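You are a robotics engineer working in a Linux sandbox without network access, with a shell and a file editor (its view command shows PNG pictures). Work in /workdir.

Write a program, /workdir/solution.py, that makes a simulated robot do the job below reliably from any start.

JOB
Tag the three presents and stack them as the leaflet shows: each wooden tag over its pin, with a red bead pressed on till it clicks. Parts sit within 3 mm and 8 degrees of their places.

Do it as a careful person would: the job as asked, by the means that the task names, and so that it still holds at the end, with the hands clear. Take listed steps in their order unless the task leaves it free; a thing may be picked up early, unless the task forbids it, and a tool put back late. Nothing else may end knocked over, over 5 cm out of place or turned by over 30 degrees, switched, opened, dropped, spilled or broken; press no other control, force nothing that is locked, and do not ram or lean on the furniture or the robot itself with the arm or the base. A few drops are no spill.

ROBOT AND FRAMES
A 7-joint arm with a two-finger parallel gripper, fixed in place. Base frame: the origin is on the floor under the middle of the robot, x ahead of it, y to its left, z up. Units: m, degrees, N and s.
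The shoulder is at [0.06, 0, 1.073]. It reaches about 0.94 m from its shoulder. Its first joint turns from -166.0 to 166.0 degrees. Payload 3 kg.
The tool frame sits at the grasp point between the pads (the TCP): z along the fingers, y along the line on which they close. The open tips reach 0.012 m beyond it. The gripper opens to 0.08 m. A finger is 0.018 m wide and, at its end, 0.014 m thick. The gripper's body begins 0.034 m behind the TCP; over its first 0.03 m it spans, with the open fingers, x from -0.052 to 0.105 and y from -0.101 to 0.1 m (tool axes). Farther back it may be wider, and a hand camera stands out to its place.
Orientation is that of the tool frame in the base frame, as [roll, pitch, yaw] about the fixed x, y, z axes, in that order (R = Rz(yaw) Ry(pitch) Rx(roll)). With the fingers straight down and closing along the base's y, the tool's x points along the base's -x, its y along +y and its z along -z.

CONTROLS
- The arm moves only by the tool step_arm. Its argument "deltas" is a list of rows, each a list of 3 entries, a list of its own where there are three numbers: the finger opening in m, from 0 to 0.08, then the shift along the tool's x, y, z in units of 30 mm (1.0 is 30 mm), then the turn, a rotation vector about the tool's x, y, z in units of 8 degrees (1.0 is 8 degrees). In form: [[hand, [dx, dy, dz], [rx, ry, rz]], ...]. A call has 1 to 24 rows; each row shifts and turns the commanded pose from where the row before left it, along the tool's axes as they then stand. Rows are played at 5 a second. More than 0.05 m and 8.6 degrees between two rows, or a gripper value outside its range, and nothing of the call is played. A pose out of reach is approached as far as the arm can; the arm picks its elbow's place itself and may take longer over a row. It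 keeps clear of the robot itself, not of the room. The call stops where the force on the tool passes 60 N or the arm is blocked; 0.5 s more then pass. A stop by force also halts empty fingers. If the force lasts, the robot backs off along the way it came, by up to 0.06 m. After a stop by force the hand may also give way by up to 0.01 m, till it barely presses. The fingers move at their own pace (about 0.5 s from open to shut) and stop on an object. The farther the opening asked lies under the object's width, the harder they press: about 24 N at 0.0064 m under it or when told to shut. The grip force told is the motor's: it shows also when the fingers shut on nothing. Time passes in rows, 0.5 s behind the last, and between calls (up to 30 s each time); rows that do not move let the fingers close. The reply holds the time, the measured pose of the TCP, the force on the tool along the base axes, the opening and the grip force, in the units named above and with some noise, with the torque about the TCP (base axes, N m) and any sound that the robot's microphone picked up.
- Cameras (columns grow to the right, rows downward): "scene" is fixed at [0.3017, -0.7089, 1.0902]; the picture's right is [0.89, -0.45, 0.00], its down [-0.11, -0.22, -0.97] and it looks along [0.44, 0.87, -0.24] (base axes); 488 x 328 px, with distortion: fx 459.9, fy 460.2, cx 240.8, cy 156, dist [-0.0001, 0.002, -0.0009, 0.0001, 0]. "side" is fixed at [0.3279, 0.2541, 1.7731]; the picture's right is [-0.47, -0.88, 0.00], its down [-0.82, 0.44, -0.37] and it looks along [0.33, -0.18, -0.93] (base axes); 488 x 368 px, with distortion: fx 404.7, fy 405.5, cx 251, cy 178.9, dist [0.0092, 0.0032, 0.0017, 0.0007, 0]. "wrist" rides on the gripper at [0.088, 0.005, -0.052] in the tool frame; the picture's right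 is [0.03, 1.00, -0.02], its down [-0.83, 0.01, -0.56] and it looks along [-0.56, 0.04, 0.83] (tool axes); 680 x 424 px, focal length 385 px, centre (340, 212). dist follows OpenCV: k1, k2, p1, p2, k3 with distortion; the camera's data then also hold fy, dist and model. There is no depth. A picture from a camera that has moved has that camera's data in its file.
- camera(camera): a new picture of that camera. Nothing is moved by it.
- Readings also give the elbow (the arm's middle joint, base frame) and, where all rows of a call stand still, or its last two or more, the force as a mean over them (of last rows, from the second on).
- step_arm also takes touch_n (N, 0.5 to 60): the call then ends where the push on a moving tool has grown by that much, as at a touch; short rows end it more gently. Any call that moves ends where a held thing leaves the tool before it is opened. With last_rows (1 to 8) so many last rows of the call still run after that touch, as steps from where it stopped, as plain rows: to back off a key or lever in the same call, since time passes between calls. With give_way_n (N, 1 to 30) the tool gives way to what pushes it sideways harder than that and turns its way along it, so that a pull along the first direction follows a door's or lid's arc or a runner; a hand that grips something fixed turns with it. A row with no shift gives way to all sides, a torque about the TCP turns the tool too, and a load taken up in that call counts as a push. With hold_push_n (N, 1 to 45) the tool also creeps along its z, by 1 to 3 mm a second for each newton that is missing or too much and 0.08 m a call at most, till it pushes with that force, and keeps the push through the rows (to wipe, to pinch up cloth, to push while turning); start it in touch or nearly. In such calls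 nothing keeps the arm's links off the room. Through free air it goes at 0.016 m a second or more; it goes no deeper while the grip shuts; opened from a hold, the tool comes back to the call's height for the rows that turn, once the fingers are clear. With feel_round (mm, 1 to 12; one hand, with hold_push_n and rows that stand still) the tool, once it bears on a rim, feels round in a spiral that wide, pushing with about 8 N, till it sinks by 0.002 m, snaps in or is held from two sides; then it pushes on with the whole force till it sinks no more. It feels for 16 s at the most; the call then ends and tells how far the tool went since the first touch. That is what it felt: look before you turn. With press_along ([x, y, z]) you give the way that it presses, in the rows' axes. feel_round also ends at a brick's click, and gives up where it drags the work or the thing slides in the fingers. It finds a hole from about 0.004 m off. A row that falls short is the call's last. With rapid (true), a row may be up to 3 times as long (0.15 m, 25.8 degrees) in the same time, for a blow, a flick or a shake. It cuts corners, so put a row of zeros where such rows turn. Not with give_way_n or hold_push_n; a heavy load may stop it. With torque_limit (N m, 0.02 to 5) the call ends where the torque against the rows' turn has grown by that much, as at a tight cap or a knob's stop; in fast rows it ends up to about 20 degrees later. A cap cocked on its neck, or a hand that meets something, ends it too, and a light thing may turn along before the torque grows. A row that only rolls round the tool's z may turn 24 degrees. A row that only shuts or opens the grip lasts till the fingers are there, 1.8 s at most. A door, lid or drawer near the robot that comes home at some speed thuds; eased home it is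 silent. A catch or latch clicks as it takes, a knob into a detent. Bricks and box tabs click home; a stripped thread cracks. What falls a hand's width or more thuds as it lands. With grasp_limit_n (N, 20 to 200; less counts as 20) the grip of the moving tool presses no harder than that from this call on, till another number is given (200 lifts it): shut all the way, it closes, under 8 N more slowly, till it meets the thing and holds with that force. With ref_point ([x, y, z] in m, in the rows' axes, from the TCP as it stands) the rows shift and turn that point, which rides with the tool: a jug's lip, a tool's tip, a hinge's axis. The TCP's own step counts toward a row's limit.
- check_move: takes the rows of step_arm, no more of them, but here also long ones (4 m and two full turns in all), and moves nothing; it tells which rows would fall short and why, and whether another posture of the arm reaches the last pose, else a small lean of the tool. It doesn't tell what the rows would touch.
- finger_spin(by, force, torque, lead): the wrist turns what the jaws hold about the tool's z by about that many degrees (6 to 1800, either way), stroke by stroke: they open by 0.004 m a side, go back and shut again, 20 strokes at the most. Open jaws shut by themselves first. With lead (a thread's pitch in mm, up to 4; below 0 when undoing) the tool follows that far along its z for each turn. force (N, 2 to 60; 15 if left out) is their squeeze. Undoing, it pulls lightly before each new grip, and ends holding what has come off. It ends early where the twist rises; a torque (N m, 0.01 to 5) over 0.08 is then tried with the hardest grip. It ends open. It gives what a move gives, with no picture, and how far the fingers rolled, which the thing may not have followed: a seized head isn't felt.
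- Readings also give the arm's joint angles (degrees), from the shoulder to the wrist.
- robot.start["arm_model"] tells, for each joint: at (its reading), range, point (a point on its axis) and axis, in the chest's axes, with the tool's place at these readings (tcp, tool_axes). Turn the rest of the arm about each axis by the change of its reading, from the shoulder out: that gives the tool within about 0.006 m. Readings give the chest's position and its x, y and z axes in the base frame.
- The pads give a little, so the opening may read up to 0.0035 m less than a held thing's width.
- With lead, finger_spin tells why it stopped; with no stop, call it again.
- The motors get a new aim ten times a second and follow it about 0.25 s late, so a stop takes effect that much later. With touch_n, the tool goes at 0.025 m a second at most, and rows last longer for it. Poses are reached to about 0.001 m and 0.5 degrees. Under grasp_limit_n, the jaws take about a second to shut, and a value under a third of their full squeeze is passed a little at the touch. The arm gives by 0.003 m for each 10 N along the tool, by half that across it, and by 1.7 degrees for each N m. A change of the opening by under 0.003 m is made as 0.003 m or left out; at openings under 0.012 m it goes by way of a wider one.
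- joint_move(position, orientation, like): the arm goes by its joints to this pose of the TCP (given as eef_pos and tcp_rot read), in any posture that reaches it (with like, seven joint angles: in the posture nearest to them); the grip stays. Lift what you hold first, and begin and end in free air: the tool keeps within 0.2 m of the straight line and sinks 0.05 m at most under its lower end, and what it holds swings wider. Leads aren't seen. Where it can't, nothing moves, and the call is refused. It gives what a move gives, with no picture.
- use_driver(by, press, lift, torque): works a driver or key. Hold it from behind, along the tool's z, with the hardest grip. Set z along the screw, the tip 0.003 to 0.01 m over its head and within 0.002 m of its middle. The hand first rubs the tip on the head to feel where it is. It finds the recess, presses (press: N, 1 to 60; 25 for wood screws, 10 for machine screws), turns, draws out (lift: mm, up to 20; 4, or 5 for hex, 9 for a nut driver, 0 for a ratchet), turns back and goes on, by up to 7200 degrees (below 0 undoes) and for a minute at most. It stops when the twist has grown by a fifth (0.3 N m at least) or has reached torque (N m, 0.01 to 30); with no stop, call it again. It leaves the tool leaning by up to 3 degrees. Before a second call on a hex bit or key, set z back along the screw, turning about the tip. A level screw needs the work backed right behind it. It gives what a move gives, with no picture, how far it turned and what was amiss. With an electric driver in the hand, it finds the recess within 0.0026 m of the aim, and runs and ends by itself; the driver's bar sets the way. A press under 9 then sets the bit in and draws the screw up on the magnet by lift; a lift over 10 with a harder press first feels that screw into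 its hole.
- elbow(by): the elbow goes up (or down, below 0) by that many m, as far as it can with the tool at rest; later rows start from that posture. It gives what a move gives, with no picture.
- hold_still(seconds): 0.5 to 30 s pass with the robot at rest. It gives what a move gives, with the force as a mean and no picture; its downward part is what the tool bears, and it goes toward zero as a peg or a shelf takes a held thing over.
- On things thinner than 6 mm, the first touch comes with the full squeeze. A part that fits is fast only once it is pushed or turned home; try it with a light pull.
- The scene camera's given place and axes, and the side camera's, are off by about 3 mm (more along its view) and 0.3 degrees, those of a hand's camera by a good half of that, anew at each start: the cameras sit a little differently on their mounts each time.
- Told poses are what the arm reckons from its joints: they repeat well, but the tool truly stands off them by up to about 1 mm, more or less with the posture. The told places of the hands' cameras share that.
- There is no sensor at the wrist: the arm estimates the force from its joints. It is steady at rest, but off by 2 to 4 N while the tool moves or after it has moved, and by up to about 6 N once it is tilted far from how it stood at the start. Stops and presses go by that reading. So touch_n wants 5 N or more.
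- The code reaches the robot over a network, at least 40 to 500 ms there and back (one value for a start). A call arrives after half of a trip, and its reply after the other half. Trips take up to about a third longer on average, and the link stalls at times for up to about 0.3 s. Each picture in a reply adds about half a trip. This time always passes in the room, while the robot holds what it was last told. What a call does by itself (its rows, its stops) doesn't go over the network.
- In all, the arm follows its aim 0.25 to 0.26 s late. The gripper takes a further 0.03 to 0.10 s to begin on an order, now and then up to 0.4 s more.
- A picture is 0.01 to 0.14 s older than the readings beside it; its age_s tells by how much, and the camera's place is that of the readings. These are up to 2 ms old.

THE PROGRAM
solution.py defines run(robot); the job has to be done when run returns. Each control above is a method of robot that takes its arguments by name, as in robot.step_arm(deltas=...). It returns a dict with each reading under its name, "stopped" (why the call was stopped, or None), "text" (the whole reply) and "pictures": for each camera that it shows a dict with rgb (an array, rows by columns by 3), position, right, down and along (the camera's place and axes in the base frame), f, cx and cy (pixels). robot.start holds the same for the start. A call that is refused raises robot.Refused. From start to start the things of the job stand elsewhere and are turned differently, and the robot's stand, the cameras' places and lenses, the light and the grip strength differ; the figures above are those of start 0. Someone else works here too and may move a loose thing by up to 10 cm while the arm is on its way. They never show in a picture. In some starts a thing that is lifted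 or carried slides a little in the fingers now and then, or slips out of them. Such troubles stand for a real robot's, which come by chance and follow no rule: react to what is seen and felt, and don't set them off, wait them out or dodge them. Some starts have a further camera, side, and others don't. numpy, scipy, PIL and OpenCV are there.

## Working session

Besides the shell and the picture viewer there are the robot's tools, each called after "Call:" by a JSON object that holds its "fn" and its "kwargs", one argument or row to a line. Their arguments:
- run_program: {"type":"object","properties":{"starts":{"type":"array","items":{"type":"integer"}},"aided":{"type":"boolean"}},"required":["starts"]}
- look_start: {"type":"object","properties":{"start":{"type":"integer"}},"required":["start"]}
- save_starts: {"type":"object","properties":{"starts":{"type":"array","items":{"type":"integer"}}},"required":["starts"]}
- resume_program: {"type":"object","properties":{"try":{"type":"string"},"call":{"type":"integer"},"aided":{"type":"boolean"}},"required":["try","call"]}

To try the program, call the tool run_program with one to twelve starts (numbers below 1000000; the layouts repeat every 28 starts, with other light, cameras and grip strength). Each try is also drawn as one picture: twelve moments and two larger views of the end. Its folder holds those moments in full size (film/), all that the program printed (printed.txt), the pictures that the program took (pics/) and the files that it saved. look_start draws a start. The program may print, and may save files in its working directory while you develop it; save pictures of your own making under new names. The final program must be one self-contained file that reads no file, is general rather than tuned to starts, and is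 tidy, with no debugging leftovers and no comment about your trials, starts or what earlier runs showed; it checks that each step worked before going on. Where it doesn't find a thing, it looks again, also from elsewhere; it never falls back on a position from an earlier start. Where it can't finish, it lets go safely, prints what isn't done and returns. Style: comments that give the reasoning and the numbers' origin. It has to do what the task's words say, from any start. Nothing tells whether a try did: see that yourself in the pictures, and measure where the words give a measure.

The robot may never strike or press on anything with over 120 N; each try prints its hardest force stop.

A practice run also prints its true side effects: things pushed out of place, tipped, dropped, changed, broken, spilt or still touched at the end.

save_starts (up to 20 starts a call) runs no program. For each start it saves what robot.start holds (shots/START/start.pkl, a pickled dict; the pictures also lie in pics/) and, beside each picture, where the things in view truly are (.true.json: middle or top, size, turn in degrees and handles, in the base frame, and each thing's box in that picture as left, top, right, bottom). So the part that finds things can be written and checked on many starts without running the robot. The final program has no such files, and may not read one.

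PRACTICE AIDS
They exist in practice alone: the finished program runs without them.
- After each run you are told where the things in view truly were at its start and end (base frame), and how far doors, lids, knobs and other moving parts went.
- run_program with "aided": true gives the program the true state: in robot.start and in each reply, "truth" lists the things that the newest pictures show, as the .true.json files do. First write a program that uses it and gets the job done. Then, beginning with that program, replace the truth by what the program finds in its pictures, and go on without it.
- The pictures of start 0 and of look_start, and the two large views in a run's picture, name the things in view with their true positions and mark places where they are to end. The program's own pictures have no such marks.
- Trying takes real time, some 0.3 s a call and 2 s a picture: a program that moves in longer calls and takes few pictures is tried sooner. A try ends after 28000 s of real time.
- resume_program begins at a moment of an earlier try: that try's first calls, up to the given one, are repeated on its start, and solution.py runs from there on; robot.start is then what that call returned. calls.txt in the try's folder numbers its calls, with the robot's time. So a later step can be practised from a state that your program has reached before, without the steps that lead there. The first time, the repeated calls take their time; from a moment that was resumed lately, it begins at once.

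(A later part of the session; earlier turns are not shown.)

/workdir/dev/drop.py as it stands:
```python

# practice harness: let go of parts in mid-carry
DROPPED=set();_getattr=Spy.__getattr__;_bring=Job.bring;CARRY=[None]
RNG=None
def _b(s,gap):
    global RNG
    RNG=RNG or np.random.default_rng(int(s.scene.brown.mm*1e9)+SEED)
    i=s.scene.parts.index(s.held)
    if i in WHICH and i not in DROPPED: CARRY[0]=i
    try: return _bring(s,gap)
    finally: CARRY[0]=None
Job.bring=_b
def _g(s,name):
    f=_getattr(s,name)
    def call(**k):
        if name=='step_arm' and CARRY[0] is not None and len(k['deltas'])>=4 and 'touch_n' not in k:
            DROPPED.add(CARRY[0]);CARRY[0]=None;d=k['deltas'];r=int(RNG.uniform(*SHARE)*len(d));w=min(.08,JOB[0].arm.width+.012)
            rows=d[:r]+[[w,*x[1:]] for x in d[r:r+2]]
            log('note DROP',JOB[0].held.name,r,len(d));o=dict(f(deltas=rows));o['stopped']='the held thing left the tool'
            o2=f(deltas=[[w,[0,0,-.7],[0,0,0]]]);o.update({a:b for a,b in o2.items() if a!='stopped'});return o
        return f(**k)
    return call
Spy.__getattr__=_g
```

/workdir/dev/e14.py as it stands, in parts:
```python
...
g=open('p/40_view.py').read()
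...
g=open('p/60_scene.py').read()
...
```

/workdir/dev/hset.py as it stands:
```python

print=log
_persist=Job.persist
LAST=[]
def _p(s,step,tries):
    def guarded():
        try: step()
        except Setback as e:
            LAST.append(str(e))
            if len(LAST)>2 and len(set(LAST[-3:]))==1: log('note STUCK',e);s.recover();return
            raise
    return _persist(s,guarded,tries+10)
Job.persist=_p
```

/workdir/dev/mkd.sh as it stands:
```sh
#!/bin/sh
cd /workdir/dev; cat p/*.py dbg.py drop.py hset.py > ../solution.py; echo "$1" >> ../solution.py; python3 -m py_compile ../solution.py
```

Call:
{"fn": "run_program", "kwargs": {
  "starts": [212,213,214,215,216,217,218,219],
  "aided": true
}}

```text
start 212: the program crashed; ended at 3 s after 1 calls; force stops 0; side effects: none; picture: runs/022_start212/film.png
truly, at the start (base frame, m): big brown present middle [0.539, 0.458, 0.773], turned 31.0 degrees; slim green present middle [0.347, 0.68, 0.773], turned -61.0 degrees; starry present middle [0.32, 0.764, 0.773], turned -68.0 degrees; reindeer tag middle [0.76, 0.263, 0.754], turned 132.0 degrees; nutcracker tag middle [0.71, 0.33, 0.754], turned -61.0 degrees; candy cane tag middle [0.663, 0.388, 0.754], turned 111.0 degrees; red bead middle [0.633, 0.159, 0.753], turned 43.0 degrees; red bead middle [0.661, 0.197, 0.753], turned -46.0 degrees; red bead middle [0.715, 0.207, 0.753], turned -151.0 degrees
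truly, at the end (base frame, m): big brown present middle [0.539, 0.458, 0.773], turned 31.0 degrees; slim green present middle [0.347, 0.68, 0.773], turned -61.0 degrees; starry present middle [0.32, 0.764, 0.773], turned -68.0 degrees; reindeer tag middle [0.76, 0.263, 0.754], turned 132.0 degrees; nutcracker tag middle [0.71, 0.33, 0.754], turned -61.0 degrees; candy cane tag middle [0.663, 0.388, 0.754], turned 111.0 degrees; red bead middle [0.633, 0.159, 0.753], turned 43.0 degrees; red bead middle [0.661, 0.197, 0.753], turned -46.0 degrees; red bead middle [0.715, 0.207, 0.753], turned -151.0 degrees; tagging board middle [0.516, 0.489, 0.744], turned -54.0 degrees
 heading), None if self.held else WIDE)
    ~~~~~~~~~~~^^^^^^^^^^^^^^^^^^^^^^^^^^^^^^^^^^^^^^^^^^^^^^^^^^^^^^^^^^^^^^^^^^^^^^^^^^^
  File "solution.py", line 1342, in travel
    self.check(arm.move(*path, target, rest=1))
               ~~~~~~~~^^^^^^^^^^^^^^^^^^^^^^^
  File "solution.py", line 917, in move
    reply = self.robot.step_arm(deltas=rows[first:first + 24], **options)
  File "solution.py", line 1924, in call
    return f(**k)
  File "solution.py", line 1893, in call
    log(f"   #{s.n} {o['t']} {name[:5]} n={len(k.get('deltas',[]))}",{a:b for a,b in k.items() if a!='deltas'} or '',np.array(o['eef_pos'])*1e3,'F',o.get('mean force',o['force']),'w',round(o['gripper_width']*1e3,1),'q',[round(x) for x in o['joint angles']],(o['stopped'] or '')[:110],ex or '')
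    ~~~^^^^^^^^^^^^^^^^^^^^^^^^^^^^^^^^^^^^^^^^^^^^^^^^^^^^^^^^^^^^^^^^^^^^^^^^^^^^^^^^^^^^^^^^^^^^^^^^^^^^^^^^^^^^^^^^^^^^^^^^^^^^^^^^^^^^^^^^^^^^^^^^^^^^^^^^^^^^^^^^^^^^^^^^^^^^^^^^^^^^^^^^^^^^^^^^^^^^^^^^^^^^^^^^^^^^^^^^^^^^^^^^^^^^^^^^^^^^^^^^^^^^^^^^^^^^^^^^^^^^^^^^^^^^^^^^^^^^^^^^^^^^^^
  File "solution.py", line 1875, in log
    def log(*a): print(*a,file=LOG)
                 ~~~~~^^^^^^^^^^^^^
TypeError: log() got an unexpected keyword argument 'file'

During handling of the above exception, another exception occurred:

Traceback (most recent call last):
  File "solution.py", line 1902, in run
    except Exception: log(traceback.format_exc());print(traceback.format_exc()[-400:])
                      ~~~^^^^^^^^^^^^^^^^^^^^^^^^
  File "solution.py", line 1875, in log
    def log(*a): print(*a,file=LOG)
                 ~~~~~^^^^^^^^^^^^^
TypeError: log() got an unexpected keyword argument 'file'

During handling of the above exception, another exception occurred:

Traceback (most recent call last):
  File "solution.py", line 1903, in run
    finally: pickle.dump(PICS,open('pics.pkl','wb'));print('t',r.last['t'],'calls',r.n,'pics',len(PICS),'cpu %.0f'%time.process_time())
                                                     ~~~~~^^^^^^^^^^^^^^^^^^^^^^^^^^^^^^^^^^^^^^^^^^^^^^^^^^^^^^^^^^^^^^^^^^^^^^^^^^^^^
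  File "solution.py", line 1875, in log
    def log(*a): print(*a,file=LOG)
                 ~~~~~^^^^^^^^^^^^^
TypeError: log() got an unexpected keyword argument 'file'

start 213: the program crashed; ended at 3 s after 1 calls; force stops 0; side effects: none; picture: runs/022_start213/film.png
truly, at the start (base frame, m): big brown present middle [0.625, 0.547, 0.769], turned -139.0 degrees; slim green present middle [0.505, 0.747, 0.769], turned -136.0 degrees; starry present middle [0.381, 0.73, 0.769], turned -102.0 degrees; reindeer tag middle [0.827, 0.308, 0.751], turned -48.0 degrees; nutcracker tag middle [0.779, 0.365, 0.751], turned -25.0 degrees; candy cane tag middle [0.733, 0.42, 0.751], turned 132.0 degrees; red bead middle [0.725, 0.216, 0.749], turned -57.0 degrees; red bead middle [0.804, 0.253, 0.749], turned 50.0 degrees; red bead middle [0.703, 0.174, 0.749], turned 20.0 degrees; tagging board middle [0.586, 0.515, 0.741], turned -51.0 degrees
truly, at the end (base frame, m): big brown present middle [0.625, 0.547, 0.769], turned -139.0 degrees; slim green present middle [0.505, 0.747, 0.769], turned -136.0 degrees; starry present middle [0.381, 0.73, 0.769], turned -102.0 degrees; reindeer tag middle [0.827, 0.308, 0.751], turned -48.0 degrees; nutcracker tag middle [0.779, 0.365, 0.751], turned -25.0 degrees; candy cane tag middle [0.733, 0.42, 0.751], turned 132.0 degrees; red bead middle [0.725, 0.216, 0.749], turned -57.0 degrees; red bead middle [0.804, 0.253, 0.749], turned 50.0 degrees; red bead middle [0.703, 0.174, 0.749], turned 20.0 degrees
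 heading), None if self.held else WIDE)
    ~~~~~~~~~~~^^^^^^^^^^^^^^^^^^^^^^^^^^^^^^^^^^^^^^^^^^^^^^^^^^^^^^^^^^^^^^^^^^^^^^^^^^^
  File "solution.py", line 1342, in travel
    self.check(arm.move(*path, target, rest=1))
               ~~~~~~~~^^^^^^^^^^^^^^^^^^^^^^^
  File "solution.py", line 917, in move
    reply = self.robot.step_arm(deltas=rows[first:first + 24], **options)
  File "solution.py", line 1924, in call
    return f(**k)
  File "solution.py", line 1893, in call
    log(f"   #{s.n} {o['t']} {name[:5]} n={len(k.get('deltas',[]))}",{a:b for a,b in k.items() if a!='deltas'} or '',np.array(o['eef_pos'])*1e3,'F',o.get('mean force',o['force']),'w',round(o['gripper_width']*1e3,1),'q',[round(x) for x in o['joint angles']],(o['stopped'] or '')[:110],ex or '')
    ~~~^^^^^^^^^^^^^^^^^^^^^^^^^^^^^^^^^^^^^^^^^^^^^^^^^^^^^^^^^^^^^^^^^^^^^^^^^^^^^^^^^^^^^^^^^^^^^^^^^^^^^^^^^^^^^^^^^^^^^^^^^^^^^^^^^^^^^^^^^^^^^^^^^^^^^^^^^^^^^^^^^^^^^^^^^^^^^^^^^^^^^^^^^^^^^^^^^^^^^^^^^^^^^^^^^^^^^^^^^^^^^^^^^^^^^^^^^^^^^^^^^^^^^^^^^^^^^^^^^^^^^^^^^^^^^^^^^^^^^^^^^^^^^^
  File "solution.py", line 1875, in log
    def log(*a): print(*a,file=LOG)
                 ~~~~~^^^^^^^^^^^^^
TypeError: log() got an unexpected keyword argument 'file'

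During handling of the above exception, another exception occurred:

Traceback (most recent call last):
  File "solution.py", line 1902, in run
    except Exception: log(traceback.format_exc());print(traceback.format_exc()[-400:])
                      ~~~^^^^^^^^^^^^^^^^^^^^^^^^
  File "solution.py", line 1875, in log
    def log(*a): print(*a,file=LOG)
                 ~~~~~^^^^^^^^^^^^^
TypeError: log() got an unexpected keyword argument 'file'

During handling of the above exception, another exception occurred:

Traceback (most recent call last):
  File "solution.py", line 1903, in run
    finally: pickle.dump(PICS,open('pics.pkl','wb'));print('t',r.last['t'],'calls',r.n,'pics',len(PICS),'cpu %.0f'%time.process_time())
                                                     ~~~~~^^^^^^^^^^^^^^^^^^^^^^^^^^^^^^^^^^^^^^^^^^^^^^^^^^^^^^^^^^^^^^^^^^^^^^^^^^^^^
  File "solution.py", line 1875, in log
    def log(*a): print(*a,file=LOG)
                 ~~~~~^^^^^^^^^^^^^
TypeError: log() got an unexpected keyword argument 'file'

start 214: the program crashed; ended at 3 s after 1 calls; force stops 0; side effects: none; picture: runs/022_start214/film.png
truly, at the start (base frame, m): big brown present middle [0.471, 0.478, 0.777], turned 38.0 degrees; slim green present middle [0.383, 0.708, 0.777], turned -63.0 degrees; starry present middle [0.254, 0.732, 0.777], turned -84.0 degrees; reindeer tag middle [0.721, 0.324, 0.759], turned -61.0 degrees; nutcracker tag middle [0.654, 0.383, 0.759], turned -66.0 degrees; candy cane tag middle [0.606, 0.433, 0.759], turned 132.0 degrees; red bead middle [0.623, 0.218, 0.758], turned -32.0 degrees; red bead middle [0.502, 0.314, 0.758], turned 80.0 degrees; red bead middle [0.655, 0.282, 0.758], turned -58.0 degrees; tagging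 board middle [0.454, 0.51, 0.75], turned -46.0 degrees
truly, at the end (base frame, m): big brown present middle [0.471, 0.478, 0.777], turned 38.0 degrees; slim green present middle [0.383, 0.708, 0.777], turned -63.0 degrees; starry present middle [0.254, 0.732, 0.777], turned -84.0 degrees; reindeer tag middle [0.721, 0.324, 0.759], turned -61.0 degrees; nutcracker tag middle [0.654, 0.383, 0.759], turned -66.0 degrees; candy cane tag middle [0.606, 0.433, 0.759], turned 132.0 degrees; red bead middle [0.623, 0.218, 0.758], turned -32.0 degrees; red bead middle [0.502, 0.314, 0.758], turned 80.0 degrees; red bead middle [0.655, 0.282, 0.758], turned -58.0 degrees; tagging board middle [0.454, 0.51, 0.75], turned -46.0 degrees
 heading), None if self.held else WIDE)
    ~~~~~~~~~~~^^^^^^^^^^^^^^^^^^^^^^^^^^^^^^^^^^^^^^^^^^^^^^^^^^^^^^^^^^^^^^^^^^^^^^^^^^^
  File "solution.py", line 1342, in travel
    self.check(arm.move(*path, target, rest=1))
               ~~~~~~~~^^^^^^^^^^^^^^^^^^^^^^^
  File "solution.py", line 917, in move
    reply = self.robot.step_arm(deltas=rows[first:first + 24], **options)
  File "solution.py", line 1924, in call
    return f(**k)
  File "solution.py", line 1893, in call
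    log(f"   #{s.n} {o['t']} {name[:5]} n={len(k.get('deltas',[]))}",{a:b for a,b in k.items() if a!='deltas'} or '',np.array(o['eef_pos'])*1e3,'F',o.get('mean force',o['force']),'w',round(o['gripper_width']*1e3,1),'q',[round(x) for x in o['joint angles']],(o['stopped'] or '')[:110],ex or '')
    ~~~^^^^^^^^^^^^^^^^^^^^^^^^^^^^^^^^^^^^^^^^^^^^^^^^^^^^^^^^^^^^^^^^^^^^^^^^^^^^^^^^^^^^^^^^^^^^^^^^^^^^^^^^^^^^^^^^^^^^^^^^^^^^^^^^^^^^^^^^^^^^^^^^^^^^^^^^^^^^^^^^^^^^^^^^^^^^^^^^^^^^^^^^^^^^^^^^^^^^^^^^^^^^^^^^^^^^^^^^^^^^^^^^^^^^^^^^^^^^^^^^^^^^^^^^^^^^^^^^^^^^^^^^^^^^^^^^^^^^^^^^^^^^^^
  File "solution.py", line 1875, in log
    def log(*a): print(*a,file=LOG)
                 ~~~~~^^^^^^^^^^^^^
TypeError: log() got an unexpected keyword argument 'file'

During handling of the above exception, another exception occurred:

Traceback (most recent call last):
  File "solution.py", line 1902, in run
    except Exception: log(traceback.format_exc());print(traceback.format_exc()[-400:])
                      ~~~^^^^^^^^^^^^^^^^^^^^^^^^
  File "solution.py", line 1875, in log
    def log(*a): print(*a,file=LOG)
                 ~~~~~^^^^^^^^^^^^^
TypeError: log() got an unexpected keyword argument 'file'

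During handling of the above exception, another exception occurred:

Traceback (most recent call last):
  File "solution.py", line 1903, in run
    finally: pickle.dump(PICS,open('pics.pkl','wb'));print('t',r.last['t'],'calls',r.n,'pics',len(PICS),'cpu %.0f'%time.process_time())
                                                     ~~~~~^^^^^^^^^^^^^^^^^^^^^^^^^^^^^^^^^^^^^^^^^^^^^^^^^^^^^^^^^^^^^^^^^^^^^^^^^^^^^
  File "solution.py", line 1875, in log
    def log(*a): print(*a,file=LOG)
                 ~~~~~^^^^^^^^^^^^^
TypeError: log() got an unexpected keyword argument 'file'

start 215: the program crashed; ended at 3 s after 1 calls; force stops 0; side effects: none; picture: runs/022_start215/film.png
truly, at the start (base frame, m): big brown present middle [0.524, 0.442, 0.783], turned 46.0 degrees; slim green present middle [0.444, 0.691, 0.783], turned 72.0 degrees; starry present middle [0.401, 0.568, 0.783], turned 147.0 degrees; reindeer tag middle [0.824, 0.273, 0.765], turned -45.0 degrees; nutcracker tag middle [0.776, 0.333, 0.765], turned -58.0 degrees; candy cane tag middle [0.725, 0.38, 0.765], turned 129.0 degrees; red bead middle [0.677, 0.192, 0.764], turned -89.0 degrees; red bead middle [0.669, 0.26, 0.764], turned -117.0 degrees; red bead middle [0.716, 0.269, 0.764], turned 48.0 degrees; tagging board middle [0.575, 0.467, 0.756], turned -48.0 degrees
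truly, at the end (base frame, m): big brown present middle [0.524, 0.442, 0.783], turned 46.0 degrees; slim green present middle [0.444, 0.691, 0.783], turned 72.0 degrees; starry present middle [0.401, 0.568, 0.783], turned 147.0 degrees; reindeer tag middle [0.824, 0.273, 0.765], turned -45.0 degrees; nutcracker tag middle [0.776, 0.333, 0.765], turned -58.0 degrees; candy cane tag middle [0.725, 0.38, 0.765], turned 129.0 degrees; red bead middle [0.677, 0.192, 0.764], turned -89.0 degrees; red bead middle [0.669, 0.26, 0.764], turned -117.0 degrees; red bead middle [0.716, 0.269, 0.764], turned 48.0 degrees
 heading), None if self.held else WIDE)
    ~~~~~~~~~~~^^^^^^^^^^^^^^^^^^^^^^^^^^^^^^^^^^^^^^^^^^^^^^^^^^^^^^^^^^^^^^^^^^^^^^^^^^^
  File "solution.py", line 1342, in travel
    self.check(arm.move(*path, target, rest=1))
               ~~~~~~~~^^^^^^^^^^^^^^^^^^^^^^^
  File "solution.py", line 917, in move
    reply = self.robot.step_arm(deltas=rows[first:first + 24], **options)
  File "solution.py", line 1924, in call
    return f(**k)
  File "solution.py", line 1893, in call
    log(f"   #{s.n} {o['t']} {name[:5]} n={len(k.get('deltas',[]))}",{a:b for a,b in k.items() if a!='deltas'} or '',np.array(o['eef_pos'])*1e3,'F',o.get('mean force',o['force']),'w',round(o['gripper_width']*1e3,1),'q',[round(x) for x in o['joint angles']],(o['stopped'] or '')[:110],ex or '')
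    ~~~^^^^^^^^^^^^^^^^^^^^^^^^^^^^^^^^^^^^^^^^^^^^^^^^^^^^^^^^^^^^^^^^^^^^^^^^^^^^^^^^^^^^^^^^^^^^^^^^^^^^^^^^^^^^^^^^^^^^^^^^^^^^^^^^^^^^^^^^^^^^^^^^^^^^^^^^^^^^^^^^^^^^^^^^^^^^^^^^^^^^^^^^^^^^^^^^^^^^^^^^^^^^^^^^^^^^^^^^^^^^^^^^^^^^^^^^^^^^^^^^^^^^^^^^^^^^^^^^^^^^^^^^^^^^^^^^^^^^^^^^^^^^^^
  File "solution.py", line 1875, in log
    def log(*a): print(*a,file=LOG)
                 ~~~~~^^^^^^^^^^^^^
TypeError: log() got an unexpected keyword argument 'file'

During handling of the above exception, another exception occurred:

Traceback (most recent call last):
  File "solution.py", line 1902, in run
    except Exception: log(traceback.format_exc());print(traceback.format_exc()[-400:])
                      ~~~^^^^^^^^^^^^^^^^^^^^^^^^
  File "solution.py", line 1875, in log
    def log(*a): print(*a,file=LOG)
                 ~~~~~^^^^^^^^^^^^^
TypeError: log() got an unexpected keyword argument 'file'

During handling of the above exception, another exception occurred:

Traceback (most recent call last):
  File "solution.py", line 1903, in run
    finally: pickle.dump(PICS,open('pics.pkl','wb'));print('t',r.last['t'],'calls',r.n,'pics',len(PICS),'cpu %.0f'%time.process_time())
                                                     ~~~~~^^^^^^^^^^^^^^^^^^^^^^^^^^^^^^^^^^^^^^^^^^^^^^^^^^^^^^^^^^^^^^^^^^^^^^^^^^^^^
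  File "solution.py", line 1875, in log
    def log(*a): print(*a,file=LOG)
                 ~~~~~^^^^^^^^^^^^^
TypeError: log() got an unexpected keyword argument 'file'

start 216: the program crashed; ended at 4 s after 1 calls; force stops 0; side effects: none; picture: runs/022_start216/film.png
truly, at the start (base frame, m): big brown present middle [0.643, 0.505, 0.779], turned -83.0 degrees; slim green present middle [0.437, 0.816, 0.776], turned -135.0 degrees; starry present middle [0.396, 0.682, 0.779], turned 91.0 degrees; reindeer tag middle [0.823, 0.229, 0.761], turned -44.0 degrees; nutcracker tag middle [0.774, 0.298, 0.761], turned -39.0 degrees; candy cane tag middle [0.731, 0.347, 0.761], turned -48.0 degrees; red bead middle [0.734, 0.121, 0.759], turned -41.0 degrees; red bead middle [0.74, 0.151, 0.759], turned -12.0 degrees; red bead middle [0.672, 0.207, 0.759], turned -20.0 degrees
truly, at the end (base frame, m): big brown present middle [0.643, 0.505, 0.779], turned -83.0 degrees; slim green present middle [0.437, 0.816, 0.776], turned -135.0 degrees; starry present middle [0.396, 0.682, 0.779], turned 91.0 degrees; reindeer tag middle [0.823, 0.229, 0.761], turned -44.0 degrees; nutcracker tag middle [0.774, 0.298, 0.761], turned -39.0 degrees; candy cane tag middle [0.731, 0.347, 0.761], turned -48.0 degrees; red bead middle [0.734, 0.121, 0.759], turned -41.0 degrees; red bead middle [0.74, 0.151, 0.759], turned -12.0 degrees; red bead middle [0.672, 0.207, 0.759], turned -20.0 degrees
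 heading), None if self.held else WIDE)
    ~~~~~~~~~~~^^^^^^^^^^^^^^^^^^^^^^^^^^^^^^^^^^^^^^^^^^^^^^^^^^^^^^^^^^^^^^^^^^^^^^^^^^^
  File "solution.py", line 1342, in travel
    self.check(arm.move(*path, target, rest=1))
               ~~~~~~~~^^^^^^^^^^^^^^^^^^^^^^^
  File "solution.py", line 917, in move
    reply = self.robot.step_arm(deltas=rows[first:first + 24], **options)
  File "solution.py", line 1924, in call
    return f(**k)
  File "solution.py", line 1893, in call
    log(f"   #{s.n} {o['t']} {name[:5]} n={len(k.get('deltas',[]))}",{a:b for a,b in k.items() if a!='deltas'} or '',np.array(o['eef_pos'])*1e3,'F',o.get('mean force',o['force']),'w',round(o['gripper_width']*1e3,1),'q',[round(x) for x in o['joint angles']],(o['stopped'] or '')[:110],ex or '')
    ~~~^^^^^^^^^^^^^^^^^^^^^^^^^^^^^^^^^^^^^^^^^^^^^^^^^^^^^^^^^^^^^^^^^^^^^^^^^^^^^^^^^^^^^^^^^^^^^^^^^^^^^^^^^^^^^^^^^^^^^^^^^^^^^^^^^^^^^^^^^^^^^^^^^^^^^^^^^^^^^^^^^^^^^^^^^^^^^^^^^^^^^^^^^^^^^^^^^^^^^^^^^^^^^^^^^^^^^^^^^^^^^^^^^^^^^^^^^^^^^^^^^^^^^^^^^^^^^^^^^^^^^^^^^^^^^^^^^^^^^^^^^^^^^^
  File "solution.py", line 1875, in log
    def log(*a): print(*a,file=LOG)
                 ~~~~~^^^^^^^^^^^^^
TypeError: log() got an unexpected keyword argument 'file'

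During handling of the above exception, another exception occurred:

Traceback (most recent call last):
  File "solution.py", line 1902, in run
    except Exception: log(traceback.format_exc());print(traceback.format_exc()[-400:])
                      ~~~^^^^^^^^^^^^^^^^^^^^^^^^
  File "solution.py", line 1875, in log
    def log(*a): print(*a,file=LOG)
                 ~~~~~^^^^^^^^^^^^^
TypeError: log() got an unexpected keyword argument 'file'

During handling of the above exception, another exception occurred:

Traceback (most recent call last):
  File "solution.py", line 1903, in run
    finally: pickle.dump(PICS,open('pics.pkl','wb'));print('t',r.last['t'],'calls',r.n,'pics',len(PICS),'cpu %.0f'%time.process_time())
                                                     ~~~~~^^^^^^^^^^^^^^^^^^^^^^^^^^^^^^^^^^^^^^^^^^^^^^^^^^^^^^^^^^^^^^^^^^^^^^^^^^^^^
  File "solution.py", line 1875, in log
    def log(*a): print(*a,file=LOG)
                 ~~~~~^^^^^^^^^^^^^
TypeError: log() got an unexpected keyword argument 'file'

start 217: the program crashed; ended at 3 s after 1 calls; force stops 0; side effects: none; picture: runs/022_start217/film.png
truly, at the start (base frame, m): big brown present middle [0.452, 0.558, 0.777], turned 171.0 degrees; slim green present middle [0.211, 0.641, 0.777], turned 130.0 degrees; starry present middle [0.201, 0.843, 0.774], turned 73.0 degrees; reindeer tag middle [0.748, 0.424, 0.759], turned 137.0 degrees; nutcracker tag middle [0.683, 0.462, 0.759], turned 135.0 degrees; candy cane tag middle [0.633, 0.505, 0.759], turned 133.0 degrees; red bead middle [0.636, 0.354, 0.758], turned 95.0 degrees; red bead middle [0.728, 0.275, 0.75], turned 120.0 degrees; red bead middle [0.676, 0.264, 0.758], turned 43.0 degrees; tagging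 board middle [0.467, 0.559, 0.75], turned -37.0 degrees
truly, at the end (base frame, m): big brown present middle [0.452, 0.558, 0.777], turned 171.0 degrees; slim green present middle [0.211, 0.641, 0.777], turned 130.0 degrees; starry present middle [0.201, 0.843, 0.774], turned 73.0 degrees; reindeer tag middle [0.748, 0.424, 0.759], turned 137.0 degrees; nutcracker tag middle [0.683, 0.462, 0.759], turned 135.0 degrees; candy cane tag middle [0.633, 0.505, 0.759], turned 133.0 degrees; red bead middle [0.636, 0.354, 0.758], turned 95.0 degrees; red bead middle [0.728, 0.275, 0.75], turned 120.0 degrees; red bead middle [0.676, 0.264, 0.758], turned 43.0 degrees
 heading), None if self.held else WIDE)
    ~~~~~~~~~~~^^^^^^^^^^^^^^^^^^^^^^^^^^^^^^^^^^^^^^^^^^^^^^^^^^^^^^^^^^^^^^^^^^^^^^^^^^^
  File "solution.py", line 1342, in travel
    self.check(arm.move(*path, target, rest=1))
               ~~~~~~~~^^^^^^^^^^^^^^^^^^^^^^^
  File "solution.py", line 917, in move
    reply = self.robot.step_arm(deltas=rows[first:first + 24], **options)
  File "solution.py", line 1924, in call
    return f(**k)
  File "solution.py", line 1893, in call
    log(f"   #{s.n} {o['t']} {name[:5]} n={len(k.get('deltas',[]))}",{a:b for a,b in k.items() if a!='deltas'} or '',np.array(o['eef_pos'])*1e3,'F',o.get('mean force',o['force']),'w',round(o['gripper_width']*1e3,1),'q',[round(x) for x in o['joint angles']],(o['stopped'] or '')[:110],ex or '')
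    ~~~^^^^^^^^^^^^^^^^^^^^^^^^^^^^^^^^^^^^^^^^^^^^^^^^^^^^^^^^^^^^^^^^^^^^^^^^^^^^^^^^^^^^^^^^^^^^^^^^^^^^^^^^^^^^^^^^^^^^^^^^^^^^^^^^^^^^^^^^^^^^^^^^^^^^^^^^^^^^^^^^^^^^^^^^^^^^^^^^^^^^^^^^^^^^^^^^^^^^^^^^^^^^^^^^^^^^^^^^^^^^^^^^^^^^^^^^^^^^^^^^^^^^^^^^^^^^^^^^^^^^^^^^^^^^^^^^^^^^^^^^^^^^^^
  File "solution.py", line 1875, in log
    def log(*a): print(*a,file=LOG)
                 ~~~~~^^^^^^^^^^^^^
TypeError: log() got an unexpected keyword argument 'file'

During handling of the above exception, another exception occurred:

Traceback (most recent call last):
  File "solution.py", line 1902, in run
    except Exception: log(traceback.format_exc());print(traceback.format_exc()[-400:])
                      ~~~^^^^^^^^^^^^^^^^^^^^^^^^
  File "solution.py", line 1875, in log
    def log(*a): print(*a,file=LOG)
                 ~~~~~^^^^^^^^^^^^^
TypeError: log() got an unexpected keyword argument 'file'

During handling of the above exception, another exception occurred:

Traceback (most recent call last):
  File "solution.py", line 1903, in run
    finally: pickle.dump(PICS,open('pics.pkl','wb'));print('t',r.last['t'],'calls',r.n,'pics',len(PICS),'cpu %.0f'%time.process_time())
                                                     ~~~~~^^^^^^^^^^^^^^^^^^^^^^^^^^^^^^^^^^^^^^^^^^^^^^^^^^^^^^^^^^^^^^^^^^^^^^^^^^^^^
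  File "solution.py", line 1875, in log
    def log(*a): print(*a,file=LOG)
                 ~~~~~^^^^^^^^^^^^^
TypeError: log() got an unexpected keyword argument 'file'

start 218: the program crashed; ended at 3 s after 1 calls; force stops 0; side effects: none; picture: runs/022_start218/film.png
truly, at the start (base frame, m): big brown present middle [0.507, 0.428, 0.779], turned 25.0 degrees; slim green present middle [0.31, 0.544, 0.779], turned -63.0 degrees; starry present middle [0.253, 0.727, 0.776], turned -140.0 degrees; reindeer tag middle [0.78, 0.271, 0.761], turned 165.0 degrees; nutcracker tag middle [0.721, 0.318, 0.761], turned 153.0 degrees; candy cane tag middle [0.672, 0.371, 0.761], turned -44.0 degrees; red bead middle [0.596, 0.25, 0.76], turned 103.0 degrees; red bead middle [0.704, 0.1, 0.751], turned -19.0 degrees; red bead middle [0.665, 0.139, 0.76], turned -1.0 degrees; tagging board middle [0.511, 0.442, 0.752], turned -44.0 degrees
truly, at the end (base frame, m): big brown present middle [0.507, 0.428, 0.779], turned 25.0 degrees; slim green present middle [0.31, 0.544, 0.779], turned -63.0 degrees; starry present middle [0.253, 0.727, 0.776], turned -140.0 degrees; reindeer tag middle [0.78, 0.271, 0.761], turned 165.0 degrees; nutcracker tag middle [0.721, 0.318, 0.761], turned 153.0 degrees; candy cane tag middle [0.672, 0.371, 0.761], turned -44.0 degrees; red bead middle [0.596, 0.25, 0.76], turned 103.0 degrees; red bead middle [0.704, 0.1, 0.751], turned -19.0 degrees; red bead middle [0.665, 0.139, 0.76], turned -1.0 degrees; tagging board middle [0.511, 0.442, 0.752], turned -44.0 degrees
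 heading), None if self.held else WIDE)
    ~~~~~~~~~~~^^^^^^^^^^^^^^^^^^^^^^^^^^^^^^^^^^^^^^^^^^^^^^^^^^^^^^^^^^^^^^^^^^^^^^^^^^^
  File "solution.py", line 1342, in travel
    self.check(arm.move(*path, target, rest=1))
               ~~~~~~~~^^^^^^^^^^^^^^^^^^^^^^^
  File "solution.py", line 917, in move
    reply = self.robot.step_arm(deltas=rows[first:first + 24], **options)
  File "solution.py", line 1924, in call
    return f(**k)
  File "solution.py", line 1893, in call
    log(f"   #{s.n} {o['t']} {name[:5]} n={len(k.get('deltas',[]))}",{a:b for a,b in k.items() if a!='deltas'} or '',np.array(o['eef_pos'])*1e3,'F',o.get('mean force',o['force']),'w',round(o['gripper_width']*1e3,1),'q',[round(x) for x in o['joint angles']],(o['stopped'] or '')[:110],ex or '')
    ~~~^^^^^^^^^^^^^^^^^^^^^^^^^^^^^^^^^^^^^^^^^^^^^^^^^^^^^^^^^^^^^^^^^^^^^^^^^^^^^^^^^^^^^^^^^^^^^^^^^^^^^^^^^^^^^^^^^^^^^^^^^^^^^^^^^^^^^^^^^^^^^^^^^^^^^^^^^^^^^^^^^^^^^^^^^^^^^^^^^^^^^^^^^^^^^^^^^^^^^^^^^^^^^^^^^^^^^^^^^^^^^^^^^^^^^^^^^^^^^^^^^^^^^^^^^^^^^^^^^^^^^^^^^^^^^^^^^^^^^^^^^^^^^^
  File "solution.py", line 1875, in log
    def log(*a): print(*a,file=LOG)
                 ~~~~~^^^^^^^^^^^^^
TypeError: log() got an unexpected keyword argument 'file'

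During handling of the above exception, another exception occurred:

Traceback (most recent call last):
  File "solution.py", line 1902, in run
    except Exception: log(traceback.format_exc());print(traceback.format_exc()[-400:])
                      ~~~^^^^^^^^^^^^^^^^^^^^^^^^
  File "solution.py", line 1875, in log
    def log(*a): print(*a,file=LOG)
                 ~~~~~^^^^^^^^^^^^^
TypeError: log() got an unexpected keyword argument 'file'

During handling of the above exception, another exception occurred:

Traceback (most recent call last):
  File "solution.py", line 1903, in run
    finally: pickle.dump(PICS,open('pics.pkl','wb'));print('t',r.last['t'],'calls',r.n,'pics',len(PICS),'cpu %.0f'%time.process_time())
                                                     ~~~~~^^^^^^^^^^^^^^^^^^^^^^^^^^^^^^^^^^^^^^^^^^^^^^^^^^^^^^^^^^^^^^^^^^^^^^^^^^^^^
  File "solution.py", line 1875, in log
    def log(*a): print(*a,file=LOG)
                 ~~~~~^^^^^^^^^^^^^
TypeError: log() got an unexpected keyword argument 'file'

start 219: the program crashed; ended at 3 s after 1 calls; force stops 0; side effects: none; picture: runs/022_start219/film.png
truly, at the start (base frame, m): big brown present middle [0.488, 0.386, 0.78], turned -94.0 degrees; slim green present middle [0.33, 0.464, 0.78], turned 24.0 degrees; starry present middle [0.431, 0.586, 0.78], turned -132.0 degrees; reindeer tag middle [0.839, 0.179, 0.762], turned -29.0 degrees; nutcracker tag middle [0.773, 0.235, 0.762], turned -34.0 degrees; candy cane tag middle [0.708, 0.282, 0.762], turned 139.0 degrees; red bead middle [0.661, 0.183, 0.76], turned -119.0 degrees; red bead middle [0.79, 0.107, 0.76], turned -76.0 degrees; red bead middle [0.761, 0.304, 0.76], turned 78.0 degrees; tagging board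 middle [0.544, 0.343, 0.752], turned -40.0 degrees
truly, at the end (base frame, m): big brown present middle [0.488, 0.386, 0.78], turned -94.0 degrees; slim green present middle [0.33, 0.464, 0.78], turned 24.0 degrees; starry present middle [0.431, 0.586, 0.78], turned -132.0 degrees; reindeer tag middle [0.839, 0.179, 0.762], turned -29.0 degrees; nutcracker tag middle [0.773, 0.235, 0.762], turned -34.0 degrees; candy cane tag middle [0.708, 0.282, 0.762], turned 139.0 degrees; red bead middle [0.661, 0.183, 0.76], turned -119.0 degrees; red bead middle [0.79, 0.107, 0.76], turned -76.0 degrees; red bead middle [0.761, 0.304, 0.76], turned 78.0 degrees; tagging board middle [0.544, 0.343, 0.752], turned -40.0 degrees
 heading), None if self.held else WIDE)
    ~~~~~~~~~~~^^^^^^^^^^^^^^^^^^^^^^^^^^^^^^^^^^^^^^^^^^^^^^^^^^^^^^^^^^^^^^^^^^^^^^^^^^^
  File "solution.py", line 1342, in travel
    self.check(arm.move(*path, target, rest=1))
               ~~~~~~~~^^^^^^^^^^^^^^^^^^^^^^^
  File "solution.py", line 917, in move
    reply = self.robot.step_arm(deltas=rows[first:first + 24], **options)
  File "solution.py", line 1924, in call
    return f(**k)
  File "solution.py", line 1893, in call
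    log(f"   #{s.n} {o['t']} {name[:5]} n={len(k.get('deltas',[]))}",{a:b for a,b in k.items() if a!='deltas'} or '',np.array(o['eef_pos'])*1e3,'F',o.get('mean force',o['force']),'w',round(o['gripper_width']*1e3,1),'q',[round(x) for x in o['joint angles']],(o['stopped'] or '')[:110],ex or '')
    ~~~^^^^^^^^^^^^^^^^^^^^^^^^^^^^^^^^^^^^^^^^^^^^^^^^^^^^^^^^^^^^^^^^^^^^^^^^^^^^^^^^^^^^^^^^^^^^^^^^^^^^^^^^^^^^^^^^^^^^^^^^^^^^^^^^^^^^^^^^^^^^^^^^^^^^^^^^^^^^^^^^^^^^^^^^^^^^^^^^^^^^^^^^^^^^^^^^^^^^^^^^^^^^^^^^^^^^^^^^^^^^^^^^^^^^^^^^^^^^^^^^^^^^^^^^^^^^^^^^^^^^^^^^^^^^^^^^^^^^^^^^^^^^^^
  File "solution.py", line 1875, in log
    def log(*a): print(*a,file=LOG)
                 ~~~~~^^^^^^^^^^^^^
TypeError: log() got an unexpected keyword argument 'file'

During handling of the above exception, another exception occurred:

Traceback (most recent call last):
  File "solution.py", line 1902, in run
    except Exception: log(traceback.format_exc());print(traceback.format_exc()[-400:])
                      ~~~^^^^^^^^^^^^^^^^^^^^^^^^
  File "solution.py", line 1875, in log
    def log(*a): print(*a,file=LOG)
                 ~~~~~^^^^^^^^^^^^^
TypeError: log() got an unexpected keyword argument 'file'

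During handling of the above exception, another exception occurred:

Traceback (most recent call last):
  File "solution.py", line 1903, in run
    finally: pickle.dump(PICS,open('pics.pkl','wb'));print('t',r.last['t'],'calls',r.n,'pics',len(PICS),'cpu %.0f'%time.process_time())
                                                     ~~~~~^^^^^^^^^^^^^^^^^^^^^^^^^^^^^^^^^^^^^^^^^^^^^^^^^^^^^^^^^^^^^^^^^^^^^^^^^^^^^
  File "solution.py", line 1875, in log
    def log(*a): print(*a,file=LOG)
                 ~~~~~^^^^^^^^^^^^^
TypeError: log() got an unexpected keyword argument 'file'
```

```bash
cd /workdir/dev && sed -i 's/^def log(\*a): print(\*a,file=LOG)/def log(*a): LOG.write(" ".join(map(str,a))+"\\n")/' dbg.py && grep -n "^def log" dbg.py && ./mkd.sh "WHICH=range(1,8);SHARE=(0,.9);SEED=1;KEEP=True" && mkdir -p /tmp/t && cd /tmp/t && python3 -c "
import runpy;g=runpy.run_path('/workdir/solution.py');g['print']('x',1);g['trace']('y',1.23456)" && cat log.txt
```

```text
7:def log(*a): LOG.write(" ".join(map(str,a))+"\n")
x 1
y 1.235
```

Call:
{"fn": "run_program", "kwargs": {
  "starts": [212,213,214,215,216,217,218,219],
  "aided": true
}}

```text
start 212: the program ran to its end; ended at 1973 s after 977 calls; force stops 0; side effects: none; picture: runs/023_start212/film.png
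truly, at the start (base frame, m): big brown present middle [0.539, 0.458, 0.773], turned 31.0 degrees; slim green present middle [0.347, 0.68, 0.773], turned -61.0 degrees; starry present middle [0.32, 0.764, 0.773], turned -68.0 degrees; reindeer tag middle [0.76, 0.263, 0.754], turned 132.0 degrees; nutcracker tag middle [0.71, 0.33, 0.754], turned -61.0 degrees; candy cane tag middle [0.663, 0.388, 0.754], turned 111.0 degrees; red bead middle [0.633, 0.159, 0.753], turned 43.0 degrees; red bead middle [0.661, 0.197, 0.753], turned -46.0 degrees; red bead middle [0.715, 0.207, 0.753], turned -151.0 degrees
truly, at the end (base frame, m): big brown present middle [0.494, 0.525, 0.773], turned 24.0 degrees; slim green present middle [0.497, 0.525, 0.817], turned 23.0 degrees; starry present middle [0.573, 0.558, 0.817], turned 24.0 degrees; reindeer tag middle [0.424, 0.499, 0.79], turned 24.0 degrees; nutcracker tag middle [0.495, 0.529, 0.834], turned 23.0 degrees; candy cane tag middle [0.57, 0.562, 0.834], turned 24.0 degrees; red bead middle [0.611, 0.213, 0.753], turned 41.0 degrees; red bead middle [0.353, 0.691, 0.753], turned 57.0 degrees; red bead middle [0.694, 0.258, 0.753], turned -153.0 degrees; tagging board middle [0.503, 0.545, 0.744], turned -56.0 degrees; succulent middle [0.105, 0.831, 0.789], turned -139.0 degrees; tagging leaflet middle [0.73, 0.73, 0.869], turned -61.0 degrees

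start 213: the program ran to its end; ended at 1668 s after 823 calls; force stops 0; side effects: none; picture: runs/023_start213/film.png
truly, at the start (base frame, m): big brown present middle [0.625, 0.547, 0.769], turned -139.0 degrees; slim green present middle [0.505, 0.747, 0.769], turned -136.0 degrees; starry present middle [0.381, 0.73, 0.769], turned -102.0 degrees; reindeer tag middle [0.827, 0.308, 0.751], turned -48.0 degrees; nutcracker tag middle [0.779, 0.365, 0.751], turned -25.0 degrees; candy cane tag middle [0.733, 0.42, 0.751], turned 132.0 degrees; red bead middle [0.725, 0.216, 0.749], turned -57.0 degrees; red bead middle [0.804, 0.253, 0.749], turned 50.0 degrees; red bead middle [0.703, 0.174, 0.749], turned 20.0 degrees; tagging board middle [0.586, 0.515, 0.741], turned -51.0 degrees
truly, at the end (base frame, m): big brown present middle [0.53, 0.521, 0.769], turned -127.0 degrees; slim green present middle [0.531, 0.516, 0.811], turned -127.0 degrees; starry present middle [0.479, 0.453, 0.811], turned -128.0 degrees; reindeer tag middle [0.576, 0.576, 0.785], turned -127.0 degrees; nutcracker tag middle [0.622, 0.399, 0.743], turned -102.0 degrees; candy cane tag middle [0.481, 0.451, 0.828], turned -127.0 degrees; red bead middle [0.587, 0.569, 0.795], turned 93.0 degrees; red bead middle [0.564, 0.492, 0.837], turned 172.0 degrees; red bead middle [0.506, 0.432, 0.837], turned 136.0 degrees; tagging board middle [0.586, 0.516, 0.741], turned -51.0 degrees; tagging leaflet middle [0.809, 0.708, 0.866], turned -47.0 degrees; brass candle cup middle [1.004, 0.208, 0.757], turned -51.0 degrees

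start 214: the program ran to its end; ended at 572 s after 293 calls; force stops 0; side effects: none; picture: runs/023_start214/film.png
truly, at the start (base frame, m): big brown present middle [0.471, 0.478, 0.777], turned 38.0 degrees; slim green present middle [0.383, 0.708, 0.777], turned -63.0 degrees; starry present middle [0.254, 0.732, 0.777], turned -84.0 degrees; reindeer tag middle [0.721, 0.324, 0.759], turned -61.0 degrees; nutcracker tag middle [0.654, 0.383, 0.759], turned -66.0 degrees; candy cane tag middle [0.606, 0.433, 0.759], turned 132.0 degrees; red bead middle [0.623, 0.218, 0.758], turned -32.0 degrees; red bead middle [0.502, 0.314, 0.758], turned 80.0 degrees; red bead middle [0.655, 0.282, 0.758], turned -58.0 degrees; tagging board middle [0.454, 0.51, 0.75], turned -46.0 degrees
truly, at the end (base frame, m): big brown present middle [0.407, 0.53, 0.777], turned 21.0 degrees; slim green present middle [0.41, 0.532, 0.819], turned 21.0 degrees; starry present middle [0.486, 0.56, 0.819], turned 21.0 degrees; reindeer tag middle [0.338, 0.508, 0.794], turned 20.0 degrees; nutcracker tag middle [0.629, 0.412, 0.752], turned -83.0 degrees; candy cane tag middle [0.604, 0.442, 0.759], turned 132.0 degrees; red bead middle [0.622, 0.228, 0.758], turned -31.0 degrees; red bead middle [0.501, 0.323, 0.758], turned 81.0 degrees; red bead middle [0.654, 0.292, 0.758], turned -58.0 degrees; tagging board middle [0.451, 0.518, 0.75], turned -45.0 degrees; tagging leaflet middle [0.661, 0.729, 0.874], turned -49.0 degrees; brass candle cup middle [0.905, 0.235, 0.766], turned -46.0 degrees; brass candle cup middle [0.958, 0.286, 0.766], turned -46.0 degrees; beeswax candle middle [0.994, 0.403, 0.795], turned -46.0 degrees; beeswax candle middle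 [1.032, 0.364, 0.795], turned -46.0 degrees; brass candle cup middle [0.967, 0.172, 0.766], turned -46.0 degrees

start 215: the program ran to its end; ended at 923 s after 456 calls; force stops 0; side effects: none; picture: runs/023_start215/film.png
truly, at the start (base frame, m): big brown present middle [0.524, 0.442, 0.783], turned 46.0 degrees; slim green present middle [0.444, 0.691, 0.783], turned 72.0 degrees; starry present middle [0.401, 0.568, 0.783], turned 147.0 degrees; reindeer tag middle [0.824, 0.273, 0.765], turned -45.0 degrees; nutcracker tag middle [0.776, 0.333, 0.765], turned -58.0 degrees; candy cane tag middle [0.725, 0.38, 0.765], turned 129.0 degrees; red bead middle [0.677, 0.192, 0.764], turned -89.0 degrees; red bead middle [0.669, 0.26, 0.764], turned -117.0 degrees; red bead middle [0.716, 0.269, 0.764], turned 48.0 degrees; tagging board middle [0.575, 0.467, 0.756], turned -48.0 degrees
truly, at the end (base frame, m): big brown present middle [0.527, 0.467, 0.783], turned 40.0 degrees; slim green present middle [0.53, 0.468, 0.825], turned 40.0 degrees; starry present middle [0.59, 0.52, 0.825], turned 40.0 degrees; reindeer tag middle [0.47, 0.424, 0.8], turned 40.0 degrees; nutcracker tag middle [0.527, 0.472, 0.841], turned 40.0 degrees; candy cane tag middle [0.588, 0.523, 0.841], turned 40.0 degrees; red bead middle [0.676, 0.195, 0.764], turned -89.0 degrees; red bead middle [0.392, 0.58, 0.764], turned 177.0 degrees; red bead middle [0.715, 0.272, 0.764], turned 48.0 degrees; tagging board middle [0.574, 0.47, 0.756], turned -48.0 degrees; pen pot middle [0.404, 0.921, 0.797], turned -107.0 degrees; tagging leaflet middle [0.789, 0.672, 0.881], turned -57.0 degrees

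start 216: the program ran to its end; ended at 666 s after 367 calls; force stops 0; side effects: none; picture: runs/023_start216/film.png
truly, at the start (base frame, m): big brown present middle [0.643, 0.505, 0.779], turned -83.0 degrees; slim green present middle [0.437, 0.816, 0.776], turned -135.0 degrees; starry present middle [0.396, 0.682, 0.779], turned 91.0 degrees; reindeer tag middle [0.823, 0.229, 0.761], turned -44.0 degrees; nutcracker tag middle [0.774, 0.298, 0.761], turned -39.0 degrees; candy cane tag middle [0.731, 0.347, 0.761], turned -48.0 degrees; red bead middle [0.734, 0.121, 0.759], turned -41.0 degrees; red bead middle [0.74, 0.151, 0.759], turned -12.0 degrees; red bead middle [0.672, 0.207, 0.759], turned -20.0 degrees
truly, at the end (base frame, m): big brown present middle [0.593, 0.453, 0.779], turned -77.0 degrees; slim green present middle [0.594, 0.45, 0.821], turned -77.0 degrees; starry present middle [0.612, 0.37, 0.821], turned -77.0 degrees; reindeer tag middle [0.581, 0.524, 0.795], turned -77.0 degrees; nutcracker tag middle [0.599, 0.451, 0.838], turned -77.0 degrees; candy cane tag middle [0.744, 0.171, 0.753], turned -177.0 degrees; red bead middle [0.741, 0.112, 0.759], turned -41.0 degrees; red bead middle [0.769, 0.13, 0.759], turned 131.0 degrees; red bead middle [0.679, 0.198, 0.759], turned -19.0 degrees; pen pot middle [0.911, 0.011, 0.792], turned 9.0 degrees; brass candle cup middle [0.993, 0.116, 0.766], turned -55.0 degrees; tagging board middle [0.597, 0.443, 0.751], turned -54.0 degrees; brass candle cup middle [1.051, 0.155, 0.766], turned -55.0 degrees; brass candle cup middle [1.041, 0.047, 0.766], turned -55.0 degrees; beeswax candle middle [1.104, 0.259, 0.794], turned -55.0 degrees; brass candle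 cup middle [1.098, 0.086, 0.766], turned -55.0 degrees

start 217: the program ran to its end; ended at 1160 s after 771 calls; force stops 0; side effects: none; picture: runs/023_start217/film.png
truly, at the start (base frame, m): big brown present middle [0.452, 0.558, 0.777], turned 171.0 degrees; slim green present middle [0.211, 0.641, 0.777], turned 130.0 degrees; starry present middle [0.201, 0.843, 0.774], turned 73.0 degrees; reindeer tag middle [0.748, 0.424, 0.759], turned 137.0 degrees; nutcracker tag middle [0.683, 0.462, 0.759], turned 135.0 degrees; candy cane tag middle [0.633, 0.505, 0.759], turned 133.0 degrees; red bead middle [0.636, 0.354, 0.758], turned 95.0 degrees; red bead middle [0.728, 0.275, 0.75], turned 120.0 degrees; red bead middle [0.676, 0.264, 0.758], turned 43.0 degrees; tagging board middle [0.467, 0.559, 0.75], turned -37.0 degrees
truly, at the end (base frame, m): big brown present middle [0.398, 0.58, 0.777], turned 171.0 degrees; slim green present middle [0.395, 0.58, 0.819], turned 172.0 degrees; starry present middle [0.316, 0.593, 0.819], turned 171.0 degrees; reindeer tag middle [0.468, 0.566, 0.794], turned 171.0 degrees; nutcracker tag middle [0.395, 0.576, 0.835], turned 172.0 degrees; candy cane tag middle [0.316, 0.589, 0.835], turned 171.0 degrees; red bead middle [0.636, 0.355, 0.758], turned 95.0 degrees; red bead middle [0.728, 0.275, 0.75], turned 120.0 degrees; red bead middle [0.491, 0.447, 0.758], turned 86.0 degrees; tagging board middle [0.467, 0.559, 0.75], turned -37.0 degrees; tagging leaflet middle [0.595, 0.847, 0.875], turned -39.0 degrees

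start 218: the program ran to its end; ended at 380 s after 198 calls; force stops 0; side effects: none; picture: runs/023_start218/film.png
truly, at the start (base frame, m): big brown present middle [0.507, 0.428, 0.779], turned 25.0 degrees; slim green present middle [0.31, 0.544, 0.779], turned -63.0 degrees; starry present middle [0.253, 0.727, 0.776], turned -140.0 degrees; reindeer tag middle [0.78, 0.271, 0.761], turned 165.0 degrees; nutcracker tag middle [0.721, 0.318, 0.761], turned 153.0 degrees; candy cane tag middle [0.672, 0.371, 0.761], turned -44.0 degrees; red bead middle [0.596, 0.25, 0.76], turned 103.0 degrees; red bead middle [0.704, 0.1, 0.751], turned -19.0 degrees; red bead middle [0.665, 0.139, 0.76], turned -1.0 degrees; tagging board middle [0.511, 0.442, 0.752], turned -44.0 degrees
truly, at the end (base frame, m): big brown present middle [0.47, 0.444, 0.779], turned 16.0 degrees; slim green present middle [0.473, 0.445, 0.821], turned 16.0 degrees; starry present middle [0.551, 0.468, 0.821], turned 16.0 degrees; reindeer tag middle [0.685, 0.33, 0.753], turned 146.0 degrees; nutcracker tag middle [0.721, 0.318, 0.761], turned 153.0 degrees; candy cane tag middle [0.672, 0.371, 0.761], turned -44.0 degrees; red bead middle [0.596, 0.25, 0.76], turned 103.0 degrees; red bead middle [0.704, 0.1, 0.751], turned -19.0 degrees; red bead middle [0.665, 0.139, 0.76], turned -1.0 degrees; tagging board middle [0.51, 0.442, 0.752], turned -44.0 degrees; tagging leaflet middle [0.709, 0.691, 0.876], turned -52.0 degrees; spray bottle middle [0.879, 0.033, 0.878], turned -67.0 degrees; brass candle cup middle [0.98, 0.179, 0.767], turned -44.0 degrees; brass candle cup middle [1.029, 0.23, 0.767], turned -44.0 degrees; beeswax candle middle [1.06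, 0.344, 0.796], turned -44.0 degrees

start 219: the program ran to its end; ended at 245 s after 108 calls; force stops 0; side effects: none; picture: runs/023_start219/film.png
truly, at the start (base frame, m): big brown present middle [0.488, 0.386, 0.78], turned -94.0 degrees; slim green present middle [0.33, 0.464, 0.78], turned 24.0 degrees; starry present middle [0.431, 0.586, 0.78], turned -132.0 degrees; reindeer tag middle [0.839, 0.179, 0.762], turned -29.0 degrees; nutcracker tag middle [0.773, 0.235, 0.762], turned -34.0 degrees; candy cane tag middle [0.708, 0.282, 0.762], turned 139.0 degrees; red bead middle [0.661, 0.183, 0.76], turned -119.0 degrees; red bead middle [0.79, 0.107, 0.76], turned -76.0 degrees; red bead middle [0.761, 0.304, 0.76], turned 78.0 degrees; tagging board middle [0.544, 0.343, 0.752], turned -40.0 degrees
truly, at the end (base frame, m): big brown present middle [0.488, 0.386, 0.78], turned -94.0 degrees; slim green present middle [0.489, 0.383, 0.824], turned -94.0 degrees; starry present middle [0.489, 0.462, 0.833], turned -119.0 degrees; reindeer tag middle [0.839, 0.179, 0.762], turned -29.0 degrees; nutcracker tag middle [0.774, 0.235, 0.762], turned -34.0 degrees; candy cane tag middle [0.708, 0.282, 0.762], turned 139.0 degrees; red bead middle [0.661, 0.183, 0.76], turned -119.0 degrees; red bead middle [0.79, 0.107, 0.76], turned -76.0 degrees; red bead middle [0.761, 0.304, 0.76], turned 78.0 degrees; tagging board middle [0.544, 0.343, 0.752], turned -40.0 degrees; tagging leaflet middle [0.612, 0.694, 0.876], turned -43.0 degrees; spray bottle middle [0.844, 0.454, 0.879], turned 84.0 degrees
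```

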